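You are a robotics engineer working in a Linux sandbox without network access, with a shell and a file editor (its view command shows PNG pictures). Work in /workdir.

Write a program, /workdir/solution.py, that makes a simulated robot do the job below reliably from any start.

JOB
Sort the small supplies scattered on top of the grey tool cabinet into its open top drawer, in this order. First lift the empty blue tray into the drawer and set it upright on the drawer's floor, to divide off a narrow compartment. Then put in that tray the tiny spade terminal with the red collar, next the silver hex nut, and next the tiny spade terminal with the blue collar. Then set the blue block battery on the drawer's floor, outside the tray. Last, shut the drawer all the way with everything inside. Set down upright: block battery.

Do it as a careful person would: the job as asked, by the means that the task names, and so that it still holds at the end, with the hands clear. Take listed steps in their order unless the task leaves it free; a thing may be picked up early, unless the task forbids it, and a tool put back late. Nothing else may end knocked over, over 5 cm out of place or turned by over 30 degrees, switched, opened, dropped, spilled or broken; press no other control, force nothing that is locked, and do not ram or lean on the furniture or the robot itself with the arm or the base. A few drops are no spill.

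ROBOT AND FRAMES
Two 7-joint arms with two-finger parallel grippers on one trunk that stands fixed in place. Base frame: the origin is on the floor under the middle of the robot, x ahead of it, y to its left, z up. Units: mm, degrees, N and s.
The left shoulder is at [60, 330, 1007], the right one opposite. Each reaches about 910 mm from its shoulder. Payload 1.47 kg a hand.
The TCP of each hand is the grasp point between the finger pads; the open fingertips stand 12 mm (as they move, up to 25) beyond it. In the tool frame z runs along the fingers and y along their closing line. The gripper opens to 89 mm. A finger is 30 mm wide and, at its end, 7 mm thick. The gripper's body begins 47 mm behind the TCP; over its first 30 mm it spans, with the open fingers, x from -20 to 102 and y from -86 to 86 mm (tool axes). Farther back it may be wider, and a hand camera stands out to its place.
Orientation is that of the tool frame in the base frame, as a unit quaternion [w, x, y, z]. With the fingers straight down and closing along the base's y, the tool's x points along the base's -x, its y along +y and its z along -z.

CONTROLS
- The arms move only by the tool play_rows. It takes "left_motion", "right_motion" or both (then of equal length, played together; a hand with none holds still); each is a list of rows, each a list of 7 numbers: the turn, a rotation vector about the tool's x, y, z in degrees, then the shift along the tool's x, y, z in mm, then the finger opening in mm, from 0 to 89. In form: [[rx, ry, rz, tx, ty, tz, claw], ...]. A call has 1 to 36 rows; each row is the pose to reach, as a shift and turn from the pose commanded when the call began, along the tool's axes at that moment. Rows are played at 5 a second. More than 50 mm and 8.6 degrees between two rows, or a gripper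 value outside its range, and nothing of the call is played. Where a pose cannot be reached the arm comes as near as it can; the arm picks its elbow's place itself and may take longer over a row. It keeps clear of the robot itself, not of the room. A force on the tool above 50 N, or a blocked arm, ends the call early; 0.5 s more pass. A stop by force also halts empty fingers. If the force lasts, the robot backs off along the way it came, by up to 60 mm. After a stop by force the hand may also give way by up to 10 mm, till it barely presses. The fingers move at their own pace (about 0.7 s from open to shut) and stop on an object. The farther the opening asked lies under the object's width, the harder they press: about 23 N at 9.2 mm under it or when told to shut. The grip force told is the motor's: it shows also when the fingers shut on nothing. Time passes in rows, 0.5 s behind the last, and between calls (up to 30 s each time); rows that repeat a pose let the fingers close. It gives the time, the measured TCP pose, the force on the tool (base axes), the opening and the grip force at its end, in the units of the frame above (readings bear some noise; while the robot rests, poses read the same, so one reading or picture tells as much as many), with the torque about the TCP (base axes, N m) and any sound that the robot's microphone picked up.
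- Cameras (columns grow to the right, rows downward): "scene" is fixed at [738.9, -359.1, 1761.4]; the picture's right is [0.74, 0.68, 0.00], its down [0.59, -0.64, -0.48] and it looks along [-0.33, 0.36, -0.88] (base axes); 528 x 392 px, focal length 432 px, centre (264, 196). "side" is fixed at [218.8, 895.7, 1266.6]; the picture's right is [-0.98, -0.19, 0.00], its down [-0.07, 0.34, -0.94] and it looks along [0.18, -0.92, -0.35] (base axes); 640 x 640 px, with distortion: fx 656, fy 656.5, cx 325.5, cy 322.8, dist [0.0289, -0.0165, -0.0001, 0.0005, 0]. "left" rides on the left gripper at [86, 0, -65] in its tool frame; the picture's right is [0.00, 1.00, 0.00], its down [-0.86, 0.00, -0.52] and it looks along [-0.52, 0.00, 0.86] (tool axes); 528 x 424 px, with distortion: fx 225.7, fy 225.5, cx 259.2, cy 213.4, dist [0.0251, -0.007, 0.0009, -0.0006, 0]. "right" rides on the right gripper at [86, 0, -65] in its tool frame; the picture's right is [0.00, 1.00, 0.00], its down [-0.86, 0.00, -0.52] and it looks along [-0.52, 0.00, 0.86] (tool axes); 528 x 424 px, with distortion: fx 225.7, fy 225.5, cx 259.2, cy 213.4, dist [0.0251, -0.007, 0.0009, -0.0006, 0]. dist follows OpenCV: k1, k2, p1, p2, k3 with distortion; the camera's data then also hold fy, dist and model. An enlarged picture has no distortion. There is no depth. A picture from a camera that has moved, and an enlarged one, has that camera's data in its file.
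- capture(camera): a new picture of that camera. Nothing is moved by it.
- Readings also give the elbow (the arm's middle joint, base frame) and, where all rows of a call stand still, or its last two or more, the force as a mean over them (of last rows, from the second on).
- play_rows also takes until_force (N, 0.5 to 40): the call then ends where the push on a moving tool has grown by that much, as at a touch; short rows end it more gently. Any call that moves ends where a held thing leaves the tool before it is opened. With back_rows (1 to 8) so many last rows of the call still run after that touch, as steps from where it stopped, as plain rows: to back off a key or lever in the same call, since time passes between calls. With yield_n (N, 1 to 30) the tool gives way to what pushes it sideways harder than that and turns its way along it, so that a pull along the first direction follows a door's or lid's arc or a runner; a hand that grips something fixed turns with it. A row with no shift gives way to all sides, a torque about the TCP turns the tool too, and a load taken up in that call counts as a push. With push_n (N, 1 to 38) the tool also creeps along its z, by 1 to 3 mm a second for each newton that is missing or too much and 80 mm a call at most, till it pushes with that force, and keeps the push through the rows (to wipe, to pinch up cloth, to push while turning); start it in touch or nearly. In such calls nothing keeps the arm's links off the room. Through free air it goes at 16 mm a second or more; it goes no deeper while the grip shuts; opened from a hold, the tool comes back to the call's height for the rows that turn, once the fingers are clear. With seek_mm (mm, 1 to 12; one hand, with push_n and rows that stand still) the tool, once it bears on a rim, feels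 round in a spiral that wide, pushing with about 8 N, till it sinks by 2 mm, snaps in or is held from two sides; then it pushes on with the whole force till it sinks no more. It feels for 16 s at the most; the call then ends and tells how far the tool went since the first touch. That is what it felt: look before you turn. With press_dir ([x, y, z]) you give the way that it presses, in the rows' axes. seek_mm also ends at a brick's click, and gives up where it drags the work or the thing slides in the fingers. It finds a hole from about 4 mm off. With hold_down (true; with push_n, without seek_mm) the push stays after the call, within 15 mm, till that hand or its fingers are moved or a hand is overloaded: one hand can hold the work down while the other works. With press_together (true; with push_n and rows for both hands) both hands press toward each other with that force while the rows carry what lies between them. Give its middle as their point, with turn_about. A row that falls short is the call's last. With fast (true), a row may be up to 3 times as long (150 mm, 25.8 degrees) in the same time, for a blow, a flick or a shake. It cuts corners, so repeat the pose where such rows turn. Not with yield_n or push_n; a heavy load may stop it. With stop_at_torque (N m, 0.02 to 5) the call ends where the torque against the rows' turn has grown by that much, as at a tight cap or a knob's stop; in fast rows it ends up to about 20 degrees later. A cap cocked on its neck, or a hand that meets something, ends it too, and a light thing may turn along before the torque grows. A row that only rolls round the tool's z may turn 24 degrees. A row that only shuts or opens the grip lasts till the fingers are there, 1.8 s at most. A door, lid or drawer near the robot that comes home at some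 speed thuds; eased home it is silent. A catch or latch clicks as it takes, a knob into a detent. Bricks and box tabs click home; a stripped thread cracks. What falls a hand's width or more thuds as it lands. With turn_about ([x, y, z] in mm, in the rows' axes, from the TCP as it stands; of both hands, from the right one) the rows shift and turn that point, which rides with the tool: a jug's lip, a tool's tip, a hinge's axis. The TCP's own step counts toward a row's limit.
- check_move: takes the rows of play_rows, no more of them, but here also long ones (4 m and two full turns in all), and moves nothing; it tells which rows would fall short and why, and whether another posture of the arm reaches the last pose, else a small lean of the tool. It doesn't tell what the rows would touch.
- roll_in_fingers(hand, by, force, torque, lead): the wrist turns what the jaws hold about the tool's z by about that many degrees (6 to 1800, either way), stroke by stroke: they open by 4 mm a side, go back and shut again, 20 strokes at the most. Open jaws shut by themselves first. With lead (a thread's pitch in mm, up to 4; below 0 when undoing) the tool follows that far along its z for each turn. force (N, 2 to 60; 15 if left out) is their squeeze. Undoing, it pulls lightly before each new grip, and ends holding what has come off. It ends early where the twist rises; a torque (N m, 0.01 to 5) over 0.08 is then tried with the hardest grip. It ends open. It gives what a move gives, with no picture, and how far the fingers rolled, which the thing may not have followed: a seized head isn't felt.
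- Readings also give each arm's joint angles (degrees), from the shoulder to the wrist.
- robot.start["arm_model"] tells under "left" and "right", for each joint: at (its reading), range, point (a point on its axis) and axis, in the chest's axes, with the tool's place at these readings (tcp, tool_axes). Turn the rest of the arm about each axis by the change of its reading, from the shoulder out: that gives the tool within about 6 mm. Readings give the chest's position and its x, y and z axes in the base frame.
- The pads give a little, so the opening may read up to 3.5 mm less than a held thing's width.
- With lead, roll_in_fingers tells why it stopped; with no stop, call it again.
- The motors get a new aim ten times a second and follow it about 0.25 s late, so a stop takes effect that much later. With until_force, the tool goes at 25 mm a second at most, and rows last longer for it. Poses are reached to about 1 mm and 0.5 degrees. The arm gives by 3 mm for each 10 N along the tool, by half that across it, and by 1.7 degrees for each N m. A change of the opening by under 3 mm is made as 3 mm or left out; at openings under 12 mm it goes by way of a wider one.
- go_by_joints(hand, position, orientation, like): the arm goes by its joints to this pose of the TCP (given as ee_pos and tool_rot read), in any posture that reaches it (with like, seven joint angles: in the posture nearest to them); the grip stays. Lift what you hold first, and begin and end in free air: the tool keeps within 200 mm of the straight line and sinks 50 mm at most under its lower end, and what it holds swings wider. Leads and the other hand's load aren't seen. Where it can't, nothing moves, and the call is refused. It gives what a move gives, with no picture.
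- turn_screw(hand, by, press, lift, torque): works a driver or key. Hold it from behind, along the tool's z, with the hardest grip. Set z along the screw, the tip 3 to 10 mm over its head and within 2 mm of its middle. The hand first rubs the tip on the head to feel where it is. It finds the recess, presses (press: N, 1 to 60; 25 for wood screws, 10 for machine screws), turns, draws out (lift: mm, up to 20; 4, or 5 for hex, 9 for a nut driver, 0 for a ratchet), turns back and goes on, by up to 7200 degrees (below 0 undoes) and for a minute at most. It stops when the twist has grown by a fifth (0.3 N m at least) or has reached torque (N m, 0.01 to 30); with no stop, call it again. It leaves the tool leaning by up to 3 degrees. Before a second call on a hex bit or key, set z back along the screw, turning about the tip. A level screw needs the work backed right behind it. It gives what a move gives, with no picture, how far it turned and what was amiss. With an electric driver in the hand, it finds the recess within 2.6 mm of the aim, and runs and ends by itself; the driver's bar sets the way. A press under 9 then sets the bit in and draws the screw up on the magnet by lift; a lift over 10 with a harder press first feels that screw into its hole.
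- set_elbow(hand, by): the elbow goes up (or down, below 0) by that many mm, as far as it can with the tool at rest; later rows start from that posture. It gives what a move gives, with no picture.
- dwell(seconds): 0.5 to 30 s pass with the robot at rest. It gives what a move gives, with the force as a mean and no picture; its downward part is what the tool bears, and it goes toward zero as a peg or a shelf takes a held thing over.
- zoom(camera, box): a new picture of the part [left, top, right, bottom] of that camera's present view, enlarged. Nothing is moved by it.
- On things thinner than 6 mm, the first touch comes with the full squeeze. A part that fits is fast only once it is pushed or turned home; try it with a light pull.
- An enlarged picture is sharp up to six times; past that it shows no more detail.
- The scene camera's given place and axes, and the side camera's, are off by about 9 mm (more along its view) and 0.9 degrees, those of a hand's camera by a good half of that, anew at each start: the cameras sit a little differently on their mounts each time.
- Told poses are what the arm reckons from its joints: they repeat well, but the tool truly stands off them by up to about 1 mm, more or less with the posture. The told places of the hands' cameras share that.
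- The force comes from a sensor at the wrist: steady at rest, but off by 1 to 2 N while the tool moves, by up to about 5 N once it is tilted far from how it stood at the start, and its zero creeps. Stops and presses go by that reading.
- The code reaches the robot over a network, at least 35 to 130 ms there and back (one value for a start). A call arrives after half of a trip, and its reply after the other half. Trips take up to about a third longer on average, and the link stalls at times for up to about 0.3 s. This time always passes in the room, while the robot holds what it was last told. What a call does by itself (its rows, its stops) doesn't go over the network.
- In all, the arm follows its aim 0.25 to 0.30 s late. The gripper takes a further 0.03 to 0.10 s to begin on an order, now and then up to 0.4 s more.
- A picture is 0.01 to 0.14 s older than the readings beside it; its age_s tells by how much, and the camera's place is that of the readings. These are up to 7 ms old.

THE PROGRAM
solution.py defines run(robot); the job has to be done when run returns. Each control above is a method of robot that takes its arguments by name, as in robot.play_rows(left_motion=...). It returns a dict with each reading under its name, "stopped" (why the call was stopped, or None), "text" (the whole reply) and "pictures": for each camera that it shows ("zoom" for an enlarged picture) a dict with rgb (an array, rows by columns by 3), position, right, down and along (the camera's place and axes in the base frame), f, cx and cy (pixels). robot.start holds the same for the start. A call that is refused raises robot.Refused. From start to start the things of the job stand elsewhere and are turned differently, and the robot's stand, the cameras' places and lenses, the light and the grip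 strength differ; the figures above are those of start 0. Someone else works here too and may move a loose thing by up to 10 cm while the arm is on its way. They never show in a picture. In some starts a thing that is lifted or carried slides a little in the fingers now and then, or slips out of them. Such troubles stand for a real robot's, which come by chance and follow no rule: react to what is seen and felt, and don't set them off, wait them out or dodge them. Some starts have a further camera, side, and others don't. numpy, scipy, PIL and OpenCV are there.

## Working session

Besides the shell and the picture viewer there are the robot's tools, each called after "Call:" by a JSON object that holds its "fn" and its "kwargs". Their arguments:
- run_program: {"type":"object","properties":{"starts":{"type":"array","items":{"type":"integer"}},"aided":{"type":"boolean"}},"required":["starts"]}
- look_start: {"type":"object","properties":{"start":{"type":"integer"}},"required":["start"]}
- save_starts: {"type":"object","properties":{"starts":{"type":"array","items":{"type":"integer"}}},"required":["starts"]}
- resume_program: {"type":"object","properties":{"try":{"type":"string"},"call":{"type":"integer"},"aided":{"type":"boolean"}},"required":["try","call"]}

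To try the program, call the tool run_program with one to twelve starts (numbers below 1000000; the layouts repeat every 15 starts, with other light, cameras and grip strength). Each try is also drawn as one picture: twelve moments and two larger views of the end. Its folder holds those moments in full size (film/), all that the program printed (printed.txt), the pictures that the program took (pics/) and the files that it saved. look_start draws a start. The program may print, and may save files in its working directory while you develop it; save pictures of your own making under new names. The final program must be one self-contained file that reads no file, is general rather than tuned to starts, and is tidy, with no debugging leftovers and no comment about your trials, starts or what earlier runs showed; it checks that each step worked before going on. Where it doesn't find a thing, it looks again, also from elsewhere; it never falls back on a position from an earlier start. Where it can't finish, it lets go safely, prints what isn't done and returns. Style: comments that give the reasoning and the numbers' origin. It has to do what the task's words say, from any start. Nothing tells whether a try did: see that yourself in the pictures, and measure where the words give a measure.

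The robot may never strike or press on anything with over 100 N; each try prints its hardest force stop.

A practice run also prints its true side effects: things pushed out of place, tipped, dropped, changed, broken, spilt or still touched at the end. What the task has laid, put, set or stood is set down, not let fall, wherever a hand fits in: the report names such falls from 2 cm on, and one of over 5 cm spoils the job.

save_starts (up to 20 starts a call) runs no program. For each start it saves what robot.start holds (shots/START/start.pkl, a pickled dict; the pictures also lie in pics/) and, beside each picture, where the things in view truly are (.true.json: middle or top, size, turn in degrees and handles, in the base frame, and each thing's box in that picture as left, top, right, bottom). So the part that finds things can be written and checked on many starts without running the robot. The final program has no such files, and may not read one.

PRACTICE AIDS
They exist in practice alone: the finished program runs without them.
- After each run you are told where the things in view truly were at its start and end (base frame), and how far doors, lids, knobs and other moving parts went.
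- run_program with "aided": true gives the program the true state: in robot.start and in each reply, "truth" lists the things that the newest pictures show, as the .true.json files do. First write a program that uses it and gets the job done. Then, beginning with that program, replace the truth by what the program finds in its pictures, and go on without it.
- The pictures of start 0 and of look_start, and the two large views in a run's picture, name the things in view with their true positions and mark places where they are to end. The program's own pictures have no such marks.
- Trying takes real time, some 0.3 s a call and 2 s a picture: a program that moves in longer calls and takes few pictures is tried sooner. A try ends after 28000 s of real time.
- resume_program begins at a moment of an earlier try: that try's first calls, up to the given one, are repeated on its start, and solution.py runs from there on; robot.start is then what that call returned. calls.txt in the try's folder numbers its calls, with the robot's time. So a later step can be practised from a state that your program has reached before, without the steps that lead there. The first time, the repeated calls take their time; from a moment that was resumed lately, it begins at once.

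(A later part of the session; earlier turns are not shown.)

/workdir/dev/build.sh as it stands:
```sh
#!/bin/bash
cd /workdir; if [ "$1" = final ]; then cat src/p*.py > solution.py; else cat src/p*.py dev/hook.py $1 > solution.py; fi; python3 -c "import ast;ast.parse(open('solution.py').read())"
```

Call:
{"fn": "run_program", "kwargs": {"starts": [16,17,18,19,20,21,22,24,25,26], "aided": true}}

```text
start 16: the program ran to its end; ended at 309 s after 193 calls; force stops 0; side effects: red terminal was dropped, not set down; nut was dropped, not set down; picture: runs/021_start16/film.png
truly, at the start (base frame, mm): small parts tray middle [618.0, 32.0, 971.0], turned -98.0 degrees; top tool cabinet drawer inside top [431.0, 60.0, 799.0], turned -90.0 degrees; red spade terminal middle [462.0, -7.0, 962.0], turned 81.0 degrees; hex nut middle [505.0, -49.0, 962.0], turned -5.0 degrees; blue spade terminal middle [539.0, -14.0, 962.0], turned -109.0 degrees; block battery middle [449.0, 148.0, 984.0], turned -143.0 degrees; top tool cabinet drawer middle [331.0, 60.0, 841.0], slid to 200.0 (shut 0.0, open 375.0)
truly, at the end (base frame, mm): small parts tray middle [285.0, 49.0, 810.0], turned 90.0 degrees; top tool cabinet drawer inside top [431.0, 60.0, 799.0], turned -90.0 degrees; red spade terminal middle [309.0, 21.0, 805.0], turned 156.0 degrees; hex nut middle [293.0, 53.0, 805.0], turned 160.0 degrees; blue spade terminal middle [245.0, 181.0, 801.0], turned 17.0 degrees; block battery middle [449.0, 148.0, 984.0], turned -143.0 degrees; top tool cabinet drawer middle [331.0, 60.0, 841.0], slid to 200.0 (shut 0.0, open 375.0); alcohol bottle cap middle [600.0, 560.0, 968.0], turned -110.0 degrees; kitchen scale tare button middle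 [626.0, 231.0, 979.0], slid to -0.0 (shut 0.0, open 2.0); kitchen scale middle [710.0, 289.0, 969.0], turned -88.0 degrees
truly, parts that move: top tool cabinet drawer slides from 0 (shut) to 375 (open) mm: 200 at the start, 200 to 200 on the way, 200 at the end; kitchen scale tare button slides from 0 (shut) to 2 (open) mm: -0 at the start, -0 to -0 on the way, -0 at the end; second tool cabinet drawer slides from 0 (shut) to 375 (open) mm: 0 at the start, 0 to 0 on the way, 0 at the end; third tool cabinet drawer slides from 0 (shut) to 375 (open) mm: 0 at the start, 0 to 0 on the way, 0 at the end
GAVE UP no hand can get at the blue terminal

start 17: the program ran to its end; ended at 268 s after 161 calls; force stops 0; side effects: red terminal was dropped, not set down; blue terminal was dropped, not set down; nut was dropped, not set down; picture: runs/021_start17/film.png
truly, at the start (base frame, mm): small parts tray middle [603.0, 150.0, 971.0], turned -2.0 degrees; top tool cabinet drawer inside top [431.0, 60.0, 799.0], turned -90.0 degrees; red spade terminal middle [501.0, 142.0, 962.0], turned 45.0 degrees; hex nut middle [553.0, 16.0, 962.0], turned 140.0 degrees; blue spade terminal middle [461.0, -87.0, 962.0], turned -80.0 degrees; block battery middle [502.0, -201.0, 984.0], turned 42.0 degrees; top tool cabinet drawer middle [331.0, 60.0, 841.0], slid to 200.0 (shut 0.0, open 375.0); kitchen scale tare button middle [626.0, 256.0, 979.0], slid to -0.0 (shut 0.0, open 2.0); tape measure middle [334.0, 273.0, 832.0], turned -105.0 degrees; hex key set middle [370.0, 115.0, 813.0], turned -72.0 degrees; marker pen middle [321.0, -73.0, 808.0], turned -109.0 degrees
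truly, at the end (base frame, mm): small parts tray middle [283.0, 45.0, 810.0], turned -90.0 degrees; top tool cabinet drawer inside top [431.0, 60.0, 799.0], turned -90.0 degrees; red spade terminal middle [286.0, 46.0, 806.0], turned 82.0 degrees; hex nut middle [296.0, 16.0, 805.0], turned -24.0 degrees; blue spade terminal middle [408.0, 50.0, 801.0], turned -93.0 degrees; block battery middle [502.0, -201.0, 984.0], turned 42.0 degrees; top tool cabinet drawer middle [331.0, 60.0, 841.0], slid to 200.0 (shut 0.0, open 375.0); kitchen scale tare button middle [626.0, 256.0, 979.0], slid to -0.0 (shut 0.0, open 2.0); kitchen scale middle [710.0, 314.0, 969.0], turned -88.0 degrees
truly, parts that move: top tool cabinet drawer slides from 0 (shut) to 375 (open) mm: 200 at the start, 200 to 200 on the way, 200 at the end; kitchen scale tare button slides from 0 (shut) to 2 (open) mm: -0 at the start, -0 to -0 on the way, -0 at the end; second tool cabinet drawer slides from 0 (shut) to 375 (open) mm: 0 at the start, 0 to 0 on the way, 0 at the end; third tool cabinet drawer slides from 0 (shut) to 375 (open) mm: 0 at the start, 0 to 0 on the way, 0 at the end
GAVE UP no hand can get at the blue terminal

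start 18: the program ran to its end; ended at 240 s after 134 calls; force stops 0; side effects: blue terminal was dropped, not set down; picture: runs/021_start18/film.png
truly, at the start (base frame, mm): small parts tray middle [637.0, -48.0, 971.0], turned 13.0 degrees; top tool cabinet drawer inside top [431.0, 60.0, 799.0], turned -90.0 degrees; red spade terminal middle [511.0, 45.0, 962.0], turned -27.0 degrees; hex nut middle [527.0, 155.0, 962.0], turned 27.0 degrees; blue spade terminal middle [595.0, -146.0, 962.0], turned 2.0 degrees; block battery middle [468.0, 18.0, 984.0], turned -16.0 degrees; top tool cabinet drawer middle [331.0, 60.0, 841.0], slid to 200.0 (shut 0.0, open 375.0); kitchen scale tare button middle [626.0, 121.0, 979.0], slid to -0.0 (shut 0.0, open 2.0); tape measure middle [334.0, 273.0, 832.0], turned -105.0 degrees; hex key set middle [370.0, 115.0, 813.0], turned -72.0 degrees; kitchen scale middle [710.0, 179.0, 969.0], turned -88.0 degrees
truly, at the end (base frame, mm): small parts tray middle [282.0, 44.0, 810.0], turned 90.0 degrees; top tool cabinet drawer inside top [431.0, 60.0, 799.0], turned -90.0 degrees; red spade terminal middle [309.0, -57.0, 801.0], turned 172.0 degrees; hex nut middle [315.0, -6.0, 805.0], turned 61.0 degrees; blue spade terminal middle [276.0, 56.0, 805.0], turned -170.0 degrees; block battery middle [468.0, 18.0, 984.0], turned -16.0 degrees; top tool cabinet drawer middle [331.0, 60.0, 841.0], slid to 200.0 (shut 0.0, open 375.0); alcohol bottle cap middle [600.0, 560.0, 968.0], turned -110.0 degrees
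truly, parts that move: top tool cabinet drawer slides from 0 (shut) to 375 (open) mm: 200 at the start, 200 to 200 on the way, 200 at the end; kitchen scale tare button slides from 0 (shut) to 2 (open) mm: -0 at the start, -0 to -0 on the way, -0 at the end; second tool cabinet drawer slides from 0 (shut) to 375 (open) mm: 0 at the start, 0 to 0 on the way, 0 at the end; third tool cabinet drawer slides from 0 (shut) to 375 (open) mm: 0 at the start, 0 to 0 on the way, 0 at the end
GAVE UP no hand can get at the red terminal

start 19: the program ran to its end; ended at 311 s after 197 calls; force stops 0; side effects: nut was dropped, not set down; blue terminal was dropped, not set down; red terminal was dropped, not set down; picture: runs/021_start19/film.png
truly, at the start (base frame, mm): small parts tray middle [587.0, 6.0, 971.0], turned 9.0 degrees; top tool cabinet drawer inside top [431.0, 10.0, 799.0], turned -90.0 degrees; red spade terminal middle [515.0, 289.0, 962.0], turned 17.0 degrees; hex nut middle [456.0, -9.0, 962.0], turned -123.0 degrees; blue spade terminal middle [569.0, -99.0, 962.0], turned 10.0 degrees; block battery middle [699.0, -106.0, 984.0], turned 41.0 degrees; top tool cabinet drawer middle [331.0, 10.0, 841.0], slid to 200.0 (shut 0.0, open 375.0); kitchen scale tare button middle [578.0, 152.0, 979.0], slid to -0.0 (shut 0.0, open 2.0); marker pen middle [321.0, -123.0, 808.0], turned -109.0 degrees
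truly, at the end (base frame, mm): small parts tray middle [288.0, 8.0, 810.0], turned 90.0 degrees; top tool cabinet drawer inside top [431.0, 10.0, 799.0], turned -90.0 degrees; red spade terminal middle [236.0, -18.0, 809.0], turned 65.0 degrees; hex nut middle [404.0, -1.0, 801.0], turned -177.0 degrees; blue spade terminal middle [305.0, 43.0, 805.0], turned 22.0 degrees; block battery middle [699.0, -106.0, 984.0], turned 41.0 degrees; top tool cabinet drawer middle [331.0, 10.0, 841.0], slid to 200.0 (shut 0.0, open 375.0); alcohol bottle cap middle [600.0, 510.0, 968.0], turned -110.0 degrees; kitchen scale tare button middle [578.0, 152.0, 979.0], slid to -0.0 (shut 0.0, open 2.0); alcohol bottle middle [600.0, 510.0, 916.0], turned -110.0 degrees; kitchen scale middle [662.0, 210.0, 969.0], turned -88.0 degrees
truly, parts that move: top tool cabinet drawer slides from 0 (shut) to 375 (open) mm: 200 at the start, 200 to 200 on the way, 200 at the end; kitchen scale tare button slides from 0 (shut) to 2 (open) mm: -0 at the start, -0 to -0 on the way, -0 at the end; second tool cabinet drawer slides from 0 (shut) to 375 (open) mm: 0 at the start, 0 to 0 on the way, 0 at the end; third tool cabinet drawer slides from 0 (shut) to 375 (open) mm: 0 at the start, 0 to 0 on the way, 0 at the end
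GAVE UP the red terminal wasn't found
GAVE UP no hand can get at the nut

start 20: the program ran to its end; ended at 266 s after 138 calls; force stops 0; side effects: nut was dropped, not set down; picture: runs/021_start20/film.png
truly, at the start (base frame, mm): small parts tray middle [635.0, -85.0, 971.0], turned 73.0 degrees; top tool cabinet drawer inside top [431.0, 60.0, 799.0], turned -90.0 degrees; red spade terminal middle [500.0, 148.0, 962.0], turned -100.0 degrees; hex nut middle [603.0, -194.0, 962.0], turned -29.0 degrees; blue spade terminal middle [528.0, -56.0, 962.0], turned 109.0 degrees; block battery middle [471.0, -185.0, 984.0], turned 48.0 degrees; top tool cabinet drawer middle [331.0, 60.0, 841.0], slid to 200.0 (shut 0.0, open 375.0); kitchen scale tare button middle [626.0, 43.0, 979.0], slid to -0.0 (shut 0.0, open 2.0); hex key set middle [370.0, 115.0, 813.0], turned -72.0 degrees; kitchen scale middle [710.0, 101.0, 969.0], turned -88.0 degrees; tape measure middle [334.0, 273.0, 832.0], turned -105.0 degrees; marker pen middle [321.0, -73.0, 808.0], turned -109.0 degrees; flat screwdriver middle [533.0, -53.0, 814.0], turned -70.0 degrees
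truly, at the end (base frame, mm): small parts tray middle [284.0, 50.0, 810.0], turned -90.0 degrees; top tool cabinet drawer inside top [431.0, 60.0, 799.0], turned -90.0 degrees; red spade terminal middle [291.0, 38.0, 805.0], turned -87.0 degrees; hex nut middle [289.0, 68.0, 805.0], turned -51.0 degrees; blue spade terminal middle [292.0, 93.0, 805.0], turned 86.0 degrees; block battery middle [471.0, -185.0, 984.0], turned 48.0 degrees; top tool cabinet drawer middle [331.0, 60.0, 841.0], slid to 200.0 (shut 0.0, open 375.0)
truly, parts that move: top tool cabinet drawer slides from 0 (shut) to 375 (open) mm: 200 at the start, 200 to 200 on the way, 200 at the end; kitchen scale tare button slides from 0 (shut) to 2 (open) mm: -0 at the start, -0 to -0 on the way, -0 at the end; second tool cabinet drawer slides from 0 (shut) to 375 (open) mm: 0 at the start, 0 to 0 on the way, 0 at the end; third tool cabinet drawer slides from 0 (shut) to 375 (open) mm: 0 at the start, 0 to 0 on the way, 0 at the end

start 21: the program ran to its end; ended at 353 s after 230 calls; force stops 0; side effects: blue terminal was dropped, not set down; red terminal was dropped, not set down; picture: runs/021_start21/film.png
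truly, at the start (base frame, mm): small parts tray middle [679.0, 7.0, 971.0], turned 13.0 degrees; top tool cabinet drawer inside top [431.0, 60.0, 799.0], turned -90.0 degrees; red spade terminal middle [653.0, 122.0, 962.0], turned -78.0 degrees; hex nut middle [469.0, 342.0, 962.0], turned -37.0 degrees; blue spade terminal middle [481.0, 194.0, 962.0], turned 115.0 degrees; block battery middle [564.0, -181.0, 984.0], turned 32.0 degrees; top tool cabinet drawer middle [331.0, 60.0, 841.0], slid to 200.0 (shut 0.0, open 375.0); marker pen middle [321.0, -73.0, 808.0], turned -109.0 degrees; flat screwdriver middle [533.0, -53.0, 814.0], turned -70.0 degrees; kitchen scale tare button middle [626.0, 241.0, 979.0], slid to -0.0 (shut 0.0, open 2.0); hex key set middle [370.0, 115.0, 813.0], turned -72.0 degrees; tape measure middle [334.0, 273.0, 832.0], turned -105.0 degrees
truly, at the end (base frame, mm): small parts tray middle [282.0, 46.0, 810.0], turned -90.0 degrees; top tool cabinet drawer inside top [431.0, 60.0, 799.0], turned -90.0 degrees; red spade terminal middle [262.0, 95.0, 805.0], turned -106.0 degrees; hex nut middle [294.0, 44.0, 805.0], turned -42.0 degrees; blue spade terminal middle [292.0, 15.0, 813.0], turned 59.0 degrees; block battery middle [564.0, -181.0, 984.0], turned 32.0 degrees; top tool cabinet drawer middle [331.0, 60.0, 841.0], slid to 200.0 (shut 0.0, open 375.0); kitchen scale tare button middle [626.0, 241.0, 979.0], slid to -0.0 (shut 0.0, open 2.0); kitchen scale middle [710.0, 299.0, 969.0], turned -88.0 degrees
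truly, parts that move: top tool cabinet drawer slides from 0 (shut) to 375 (open) mm: 200 at the start, 200 to 200 on the way, 200 at the end; kitchen scale tare button slides from 0 (shut) to 2 (open) mm: -0 at the start, -0 to -0 on the way, -0 at the end; second tool cabinet drawer slides from 0 (shut) to 375 (open) mm: 0 at the start, 0 to 0 on the way, 0 at the end; third tool cabinet drawer slides from 0 (shut) to 375 (open) mm: 0 at the start, 0 to 0 on the way, 0 at the end
GAVE UP the blue terminal wasn't found

start 22: the program ran to its end; ended at 444 s after 272 calls; force stops 0; side effects: red terminal was dropped, not set down; picture: runs/021_start22/film.png
truly, at the start (base frame, mm): small parts tray middle [675.0, -165.0, 971.0], turned -131.0 degrees; top tool cabinet drawer inside top [431.0, 10.0, 799.0], turned -90.0 degrees; red spade terminal middle [527.0, 228.0, 962.0], turned -110.0 degrees; hex nut middle [553.0, 160.0, 962.0], turned -82.0 degrees; block battery middle [474.0, -217.0, 984.0], turned 83.0 degrees; top tool cabinet drawer middle [331.0, 10.0, 841.0], slid to 200.0 (shut 0.0, open 375.0); kitchen scale tare button middle [626.0, 15.0, 979.0], slid to -0.0 (shut 0.0, open 2.0); tape measure middle [334.0, 223.0, 832.0], turned -105.0 degrees
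truly, at the end (base frame, mm): small parts tray middle [286.0, 1.0, 810.0], turned 90.0 degrees; top tool cabinet drawer inside top [431.0, 10.0, 799.0], turned -90.0 degrees; red spade terminal middle [264.0, -16.0, 805.0], turned 36.0 degrees; hex nut middle [294.0, -12.0, 805.0], turned 74.0 degrees; block battery middle [474.0, -217.0, 984.0], turned 83.0 degrees; top tool cabinet drawer middle [331.0, 10.0, 841.0], slid to 200.0 (shut 0.0, open 375.0); alcohol bottle cap middle [600.0, 510.0, 968.0], turned -110.0 degrees; alcohol bottle middle [600.0, 510.0, 916.0], turned -110.0 degrees
truly, parts that move: top tool cabinet drawer slides from 0 (shut) to 375 (open) mm: 200 at the start, 200 to 200 on the way, 200 at the end; kitchen scale tare button slides from 0 (shut) to 2 (open) mm: -0 at the start, -0 to -0 on the way, -0 at the end; second tool cabinet drawer slides from 0 (shut) to 375 (open) mm: 0 at the start, 0 to 0 on the way, 0 at the end; third tool cabinet drawer slides from 0 (shut) to 375 (open) mm: 0 at the start, 0 to 0 on the way, 0 at the end
GAVE UP the blue terminal wasn't found

start 24: the program ran to its end; ended at 276 s after 167 calls; force stops 0; side effects: red terminal was dropped, not set down; picture: runs/021_start24/film.png
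truly, at the start (base frame, mm): small parts tray middle [594.0, 68.0, 971.0], turned 141.0 degrees; top tool cabinet drawer inside top [431.0, 60.0, 799.0], turned -90.0 degrees; red spade terminal middle [444.0, 318.0, 962.0], turned -107.0 degrees; hex nut middle [646.0, 168.0, 962.0], turned -32.0 degrees; blue spade terminal middle [539.0, -80.0, 962.0], turned 96.0 degrees; block battery middle [483.0, 42.0, 984.0], turned 127.0 degrees; top tool cabinet drawer middle [331.0, 60.0, 841.0], slid to 200.0 (shut 0.0, open 375.0); kitchen scale tare button middle [626.0, 236.0, 979.0], slid to -0.0 (shut 0.0, open 2.0); tape measure middle [334.0, 273.0, 832.0], turned -105.0 degrees; hex key set middle [370.0, 115.0, 813.0], turned -72.0 degrees
truly, at the end (base frame, mm): small parts tray middle [282.0, 47.0, 810.0], turned -90.0 degrees; top tool cabinet drawer inside top [431.0, 60.0, 799.0], turned -90.0 degrees; red spade terminal middle [253.0, 45.0, 805.0], turned -174.0 degrees; hex nut middle [302.0, 29.0, 805.0], turned -70.0 degrees; blue spade terminal middle [315.0, 8.0, 806.0], turned -118.0 degrees; block battery middle [483.0, 42.0, 984.0], turned 127.0 degrees; top tool cabinet drawer middle [331.0, 60.0, 841.0], slid to 200.0 (shut 0.0, open 375.0); kitchen scale tare button middle [626.0, 236.0, 979.0], slid to -0.0 (shut 0.0, open 2.0); kitchen scale middle [710.0, 294.0, 969.0], turned -88.0 degrees
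truly, parts that move: top tool cabinet drawer slides from 0 (shut) to 375 (open) mm: 200 at the start, 200 to 200 on the way, 200 at the end; kitchen scale tare button slides from 0 (shut) to 2 (open) mm: -0 at the start, -0 to -0 on the way, -0 at the end; second tool cabinet drawer slides from 0 (shut) to 375 (open) mm: 0 at the start, 0 to 0 on the way, 0 at the end; third tool cabinet drawer slides from 0 (shut) to 375 (open) mm: 0 at the start, 0 to 0 on the way, 0 at the end

start 25: the program ran to its end; ended at 338 s after 223 calls; force stops 0; side effects: nut was dropped, not set down; picture: runs/021_start25/film.png
truly, at the start (base frame, mm): small parts tray middle [620.0, -35.0, 971.0], turned 20.0 degrees; top tool cabinet drawer inside top [431.0, 60.0, 799.0], turned -90.0 degrees; red spade terminal middle [447.0, -46.0, 962.0], turned 25.0 degrees; hex nut middle [440.0, 164.0, 962.0], turned 170.0 degrees; blue spade terminal middle [443.0, -86.0, 962.0], turned -125.0 degrees; block battery middle [711.0, -241.0, 984.0], turned 95.0 degrees; top tool cabinet drawer middle [331.0, 60.0, 841.0], slid to 200.0 (shut 0.0, open 375.0); kitchen scale tare button middle [626.0, 74.0, 979.0], slid to -0.0 (shut 0.0, open 2.0); marker pen middle [321.0, -73.0, 808.0], turned -109.0 degrees; tape measure middle [334.0, 273.0, 832.0], turned -105.0 degrees; flat screwdriver middle [533.0, -53.0, 814.0], turned -70.0 degrees
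truly, at the end (base frame, mm): small parts tray middle [284.0, 51.0, 810.0], turned 90.0 degrees; top tool cabinet drawer inside top [431.0, 60.0, 799.0], turned -90.0 degrees; red spade terminal middle [270.0, 74.0, 806.0], turned -79.0 degrees; hex nut middle [293.0, 39.0, 805.0], turned -153.0 degrees; blue spade terminal middle [248.0, 99.0, 813.0], turned 131.0 degrees; block battery middle [711.0, -241.0, 984.0], turned 95.0 degrees; top tool cabinet drawer middle [331.0, 60.0, 841.0], slid to 200.0 (shut 0.0, open 375.0)
truly, parts that move: top tool cabinet drawer slides from 0 (shut) to 375 (open) mm: 200 at the start, 200 to 200 on the way, 200 at the end; kitchen scale tare button slides from 0 (shut) to 2 (open) mm: -0 at the start, -0 to -0 on the way, -0 at the end; second tool cabinet drawer slides from 0 (shut) to 375 (open) mm: 0 at the start, 0 to 0 on the way, 0 at the end; third tool cabinet drawer slides from 0 (shut) to 375 (open) mm: 0 at the start, 0 to 0 on the way, 0 at the end
GAVE UP the blue terminal wasn't found

start 26: the program ran to its end; ended at 277 s after 176 calls; force stops 0; side effects: nut was dropped, not set down; blue terminal was dropped, not set down; picture: runs/021_start26/film.png
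truly, at the start (base frame, mm): small parts tray middle [543.0, 71.0, 971.0], turned 153.0 degrees; top tool cabinet drawer inside top [431.0, 60.0, 799.0], turned -90.0 degrees; red spade terminal middle [551.0, 213.0, 962.0], turned 61.0 degrees; hex nut middle [640.0, 195.0, 962.0], turned 165.0 degrees; blue spade terminal middle [671.0, 183.0, 962.0], turned 101.0 degrees; block battery middle [549.0, 173.0, 984.0], turned 9.0 degrees; top tool cabinet drawer middle [331.0, 60.0, 841.0], slid to 200.0 (shut 0.0, open 375.0); tape measure middle [334.0, 273.0, 832.0], turned -105.0 degrees; marker pen middle [321.0, -73.0, 808.0], turned -109.0 degrees; kitchen scale tare button middle [626.0, 256.0, 979.0], slid to -0.0 (shut 0.0, open 2.0); hex key set middle [370.0, 115.0, 813.0], turned -72.0 degrees
truly, at the end (base frame, mm): small parts tray middle [286.0, 52.0, 810.0], turned 90.0 degrees; top tool cabinet drawer inside top [431.0, 60.0, 799.0], turned -90.0 degrees; red spade terminal middle [317.0, 45.0, 805.0], turned 86.0 degrees; hex nut middle [289.0, 52.0, 805.0], turned -127.0 degrees; blue spade terminal middle [346.0, 84.0, 801.0], turned 66.0 degrees; block battery middle [549.0, 173.0, 984.0], turned 9.0 degrees; top tool cabinet drawer middle [331.0, 60.0, 841.0], slid to 200.0 (shut 0.0, open 375.0); kitchen scale tare button middle [626.0, 256.0, 979.0], slid to -0.0 (shut 0.0, open 2.0); alcohol bottle cap middle [600.0, 560.0, 968.0], turned -110.0 degrees; kitchen scale middle [710.0, 314.0, 969.0], turned -88.0 degrees
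truly, parts that move: top tool cabinet drawer slides from 0 (shut) to 375 (open) mm: 200 at the start, 200 to 200 on the way, 200 at the end; kitchen scale tare button slides from 0 (shut) to 2 (open) mm: -0 at the start, -0 to -0 on the way, -0 at the end; second tool cabinet drawer slides from 0 (shut) to 375 (open) mm: 0 at the start, 0 to 0 on the way, 0 at the end; third tool cabinet drawer slides from 0 (shut) to 375 (open) mm: 0 at the start, 0 to 0 on the way, 0 at the end
GAVE UP no hand can get at the blue terminal
```

```bash
cd /workdir; cat > dev/drops.py <<'EOF'
import sys,re
n=ok=0
for r in sys.argv[1:]:
    out=[];pend=False
    for l in open(r+'/log.txt'):
        if l.startswith('DROP'):
            a=re.findall(r'-?\d+\.?\d*',l); out.append('\n   %s@%.0f,%.0f,%.0f'%(l.split()[1],*map(float,a[:3]))); pend=True; n+=1
        elif pend and '> locate' in l:
            m=re.search(r'Thing\((.*?) yaw.*? (s\S+)',l); out.append(' ->%s %s'%(m[1],m[2]))
        elif l.startswith('MISHAP') and 'forced' not in l: out.append(' [%s]'%l[7:].strip()[:45])
        elif l.startswith('RESULT'):
            if pend or 'FAILED' in l: out.append(' '+l[7:].strip())
            pend=False
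    print(r[-7:],''.join(out))
print(n,'drops')
EOF
python3 dev/drops.py runs/021_*
```

```text
start16 
   red@293,17,995 ->308.1,18.6 z802 s0.96 red terminal ok
   nut@419,3,1056 ->540.2,43.6 z960 s2.30
   nut@292,52,1044 ->291.7,50.1 z802 s0.93 nut ok
   blue@294,80,1016 ->245.2,178.1 z799 s0.98 blue terminal FAILED no hand can get at the blue terminal
start17  [tray it is no longer where it was seen]
   red@484,126,1055 ->486.1,191.8 z960 s0.87
   red@292,15,1055 ->286.3,46.8 z802 s0.62 red terminal ok
   nut@296,16,1049 ->296.8,17.0 z802 s1.28 nut ok
   blue@364,30,1054 ->407.3,50.2 z799 s0.89 blue terminal FAILED no hand can get at the blue terminal
start18 
   red@293,14,1030 ->308.8,-56.9 z799 s0.94 red terminal FAILED no hand can get at the red terminal
   nut@292,37,910 ->315.4,-5.5 z802 s1.69 nut ok
   blue@319,69,1054 ->275.9,56.3 z802 s0.82 blue terminal ok
start19  [tray it is no longer where it was seen]
   red@294,-21,994 red terminal FAILED the red terminal wasn't found
   nut@404,-1,1055 ->402.8,1.1 z799 s1.77 nut FAILED no hand can get at the nut
   blue@293,43,986 ->303.8,43.8 z802 s0.85 blue terminal ok
start20 
   red@293,81,865 ->290.7,38.3 z802 s0.87 red terminal ok
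   nut@297,69,1023 ->288.1,68.8 z802 s1.16 nut ok
start21 
   red@558,106,1055 ->536.9,91.9 z960 s0.98
   red@512,90,1054 ->507.1,82.5 z960 s0.94
   red@293,79,995 ->260.7,95.9 z802 s0.95 red terminal ok
   blue@292,15,1046 blue terminal FAILED the blue terminal wasn't found
start22  [tray stopped in row 8 (right hand): the held ]
   red@466,114,1054 ->496.5,140.2 z960 s0.92
   red@293,-28,1054 ->263.5,-16.1 z802 s0.97 red terminal ok
   nut@484,93,1055 ->518.5,76.2 z960 s2.20
   nut@294,-12,924 ->293.1,-12.1 z802 s1.79 nut ok
   blue@659,-256,1055 ->769.1,-321.6 z960 s0.97 [blue terminal it is no longer where it was se] ->769.1,-321.8 z960 s0.97 [blue terminal it isn't in the fingers] blue terminal FAILED the blue terminal wasn't found
start24 
   red@291,17,1012 ->251.6,45.4 z802 s0.95 red terminal ok
   nut@290,48,865 ->301.5,29.7 z802 s1.42 nut ok
   blue@476,-23,1054 ->434.6,-19.7 z960 s1.01
   blue@293,76,1016 ->313.7,8.2 z802 s0.57 blue terminal ok
start25  [tray it is no longer where it was seen]
   red@291,18,945 ->267.4,73.3 z802 s0.73 red terminal ok
   nut@288,38,1040 ->289.9,38.2 z802 s1.54 nut ok
   blue@434,-53,1054 ->429.8,-45.7 z960 s1.00
   blue@297,87,994 blue terminal FAILED the blue terminal wasn't found
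start26 
   red@490,146,1055 ->515.6,64.4 z960 s0.98
   red@293,21,995 ->316.5,45.0 z802 s0.98 red terminal ok
   nut@291,52,1041 ->288.2,51.4 z802 s1.35 nut ok
   blue@434,107,1055 ->515.8,64.0 z960 s0.98
   blue@407,71,1055 ->345.4,83.6 z799 s0.99 blue terminal FAILED no hand can get at the blue terminal
38 drops
```

```bash
cd /workdir && for r in 021_start19 021_start21 021_start25 021_start22 020_start17; do echo $r $(awk '/^DROP/{d=1;n=0;s=""} /^  view/{if(d&&n<3){s=s" "$2;n++}} /FAILED the/{print s}' runs/$r/log.txt); done; sed -n '/^DROP blue/,$p' runs/021_start22/log.txt | grep -v "^  view" | cut -c1-190 | sed -n 9,42p
```

```text
021_start19 29 30 31
021_start21 54 55 56
021_start25 57 58 59
021_start22 61 62 63
020_start17 30 31 32
  > recover [] -> None 0.0s
182 t316.9 r 10  [619.7, -261.9, 1069.4] F [0.9, 1.3, 1.8] w 88.7 0.0 q3 2 q4 118 q7 0 ey -326 
  > sight [blue terminal right view61 Thing(660.4,-256.2 z960 yaw-49 s0.99 h5) 15] -> None 0.0s
  > sight [blue terminal right view61 Thing(660.4,-256.2 z960 yaw-49 s0.99 h5) 120] -> Thing(760.5,-317.1 z960 yaw165 s0.85 h5) 0.2s
186 t319.4 r 5  [721.2, -318.1, 1069.6] F [0.1, 1.4, 1.6] w 88.7 0.1 q3 -1 q4 95 q7 -0 ey -327 
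  > sight [blue terminal right view64 Thing(760.5,-317.1 z960 yaw165 s0.85 h5) 15] -> Thing(769.1,-321.6 z960 yaw-32 s0.97 h5) 0.0s
  > locate [blue terminal] -> [Thing(769.1,-321.6 z960 yaw-32 s0.97 h5) view64] 0.3s
  > is_stowed [blue terminal Thing(769.1,-321.6 z960 yaw-32 s0.97 h5)] -> False 0.0s
  > plan_grasp [blue terminal right Thing(769.1,-321.6 z960 yaw-32 s0.97 h5) view64] -> Grasp(Pose(775.8,-325.1,987.5 y-12 p10 r0) o29 c16.0) 0.2s
  > plan_grasp [blue terminal left Thing(769.1,-321.6 z960 yaw-32 s0.97 h5) view64] -> None 0.3s
189 t322.3 r 7  [752.1, -325.5, 1055.8] F [0.2, 0.5, 0.7] w 28.9 0.1 q3 -3 q4 44 q7 12 ey -322 
190 t324.6 r 8 uf4.0 [766.8, -324.6, 1019.7] F [0.1, 0.5, 1.0] w 28.9 0.0 q3 -4 q4 44 q7 12 ey -321 
  > sight [blue terminal right view66 Thing(769.1,-321.6 z960 yaw-32 s0.97 h5) 8] -> None 0.0s
  ! pick_up [blue terminal] Mishap('it is no longer where it was seen')
MISHAP blue terminal it is no longer where it was seen
193 t326.5 r 4  [751.3, -325.1, 1054.5] F [0.0, 0.4, 0.9] w 28.9 0.0 q3 -4 q4 42 q7 12 ey -322 
194 t329.6 r 12  [427.9, -290.7, 1296.8] F [-0.5, 0.0, 0.7] w 88.4 0.0 q3 0 q4 62 q7 0 ey -326 
  > recover [] -> None 0.0s
195 t332.6 r 11  [729.5, -319.7, 1070.7] F [0.4, 1.3, 1.7] w 88.4 0.0 q3 -2 q4 93 q7 -1 ey -326 
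  > sight [blue terminal right view68 Thing(769.1,-321.6 z960 yaw-32 s0.97 h5) 15] -> Thing(769.1,-321.8 z960 yaw-32 s0.97 h5) 0.0s
  > locate [blue terminal] -> [Thing(769.1,-321.8 z960 yaw-32 s0.97 h5) view68] 0.1s
  > is_stowed [blue terminal Thing(769.1,-321.8 z960 yaw-32 s0.97 h5)] -> False 0.0s
  > plan_grasp [blue terminal right Thing(769.1,-321.8 z960 yaw-32 s0.97 h5) view68] -> Grasp(Pose(775.8,-324.9,987.2 y0 p10 r0) o33 c22.6) 0.3s
  > plan_grasp [blue terminal left Thing(769.1,-321.8 z960 yaw-32 s0.97 h5) view68] -> None 0.2s
198 t335.2 r 5  [751.8, -325.4, 1055.9] F [0.2, 0.1, 0.6] w 33.3 0.0 q3 -2 q4 45 q7 -0 ey -326 
199 t337.7 r 9 uf4.0 [768.0, -324.7, 1018.4] F [0.1, 0.5, 1.1] w 33.3 0.1 q3 -2 q4 43 q7 0 ey -326 
  > sight [blue terminal right view70 Thing(769.1,-321.8 z960 yaw-32 s0.97 h5) 8] -> Thing(768.7,-322.0 z960 yaw-30 s0.89 h5) 0.0s
202 t339.9 r 6 uf4.0 [775.7, -325.8, 994.4] F [-0.2, 0.3, 1.1] w 33.3 0.0 q3 -2 q4 46 q7 -0 ey -326 
203 t342.2 r 9 uf2.5 [775.0, -325.4, 986.9] F [-0.6, 0.3, 1.7] w 33.3 0.3 q3 -2 q4 49 q7 -0 ey -326 TOUCH
204 t343.5 r 3  [775.1, -325.4, 986.9] F [0.5, 0.1, 2.7] w 33.3 0.2 q3 -2 q4 49 q7 -0 ey -326 
205 t349.6 r 3  [775.0, -324.6, 987.5] F [1.4, 1.6, 4.4] w 12.2 24.2 q3 -2 q4 48 q7 -0 ey -326 
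206 t352.0 r 8  [768.7, -325.6, 1019.5] F [0.3, -0.6, 1.0] w 0.0 17.7 q3 -2 q4 44 q7 -1 ey -326 
     held [-21.9  -1.8  44.3] thought [-10.5  -3.5  23.3] yaw -1.0 tilt 3 [755.0, -324.0, 972.0]
  ! pick_up [blue terminal] Mishap("it isn't in the fingers")
```

```bash
cd /workdir && dev/build.sh final && cmp solution.py old/solution_019.py && echo same && wc -l solution.py src/*.py && ls runs | tail -30
```

```text
same
  1581 solution.py
    93 src/p1_geom.py
   208 src/p2_view.py
   139 src/p3_find.py
   222 src/p4_things.py
   279 src/p5_arm.py
   640 src/p6_job.py
  3162 total
019_start32
019_start33
019_start34
019_start35
019_start36
019_start37
019_start38
019_start39
019_start40
019_start41
020_start16
020_start17
020_start18
020_start19
020_start20
020_start21
020_start22
020_start24
020_start25
020_start26
021_start16
021_start17
021_start18
021_start19
021_start20
021_start21
021_start22
021_start24
021_start25
021_start26
```

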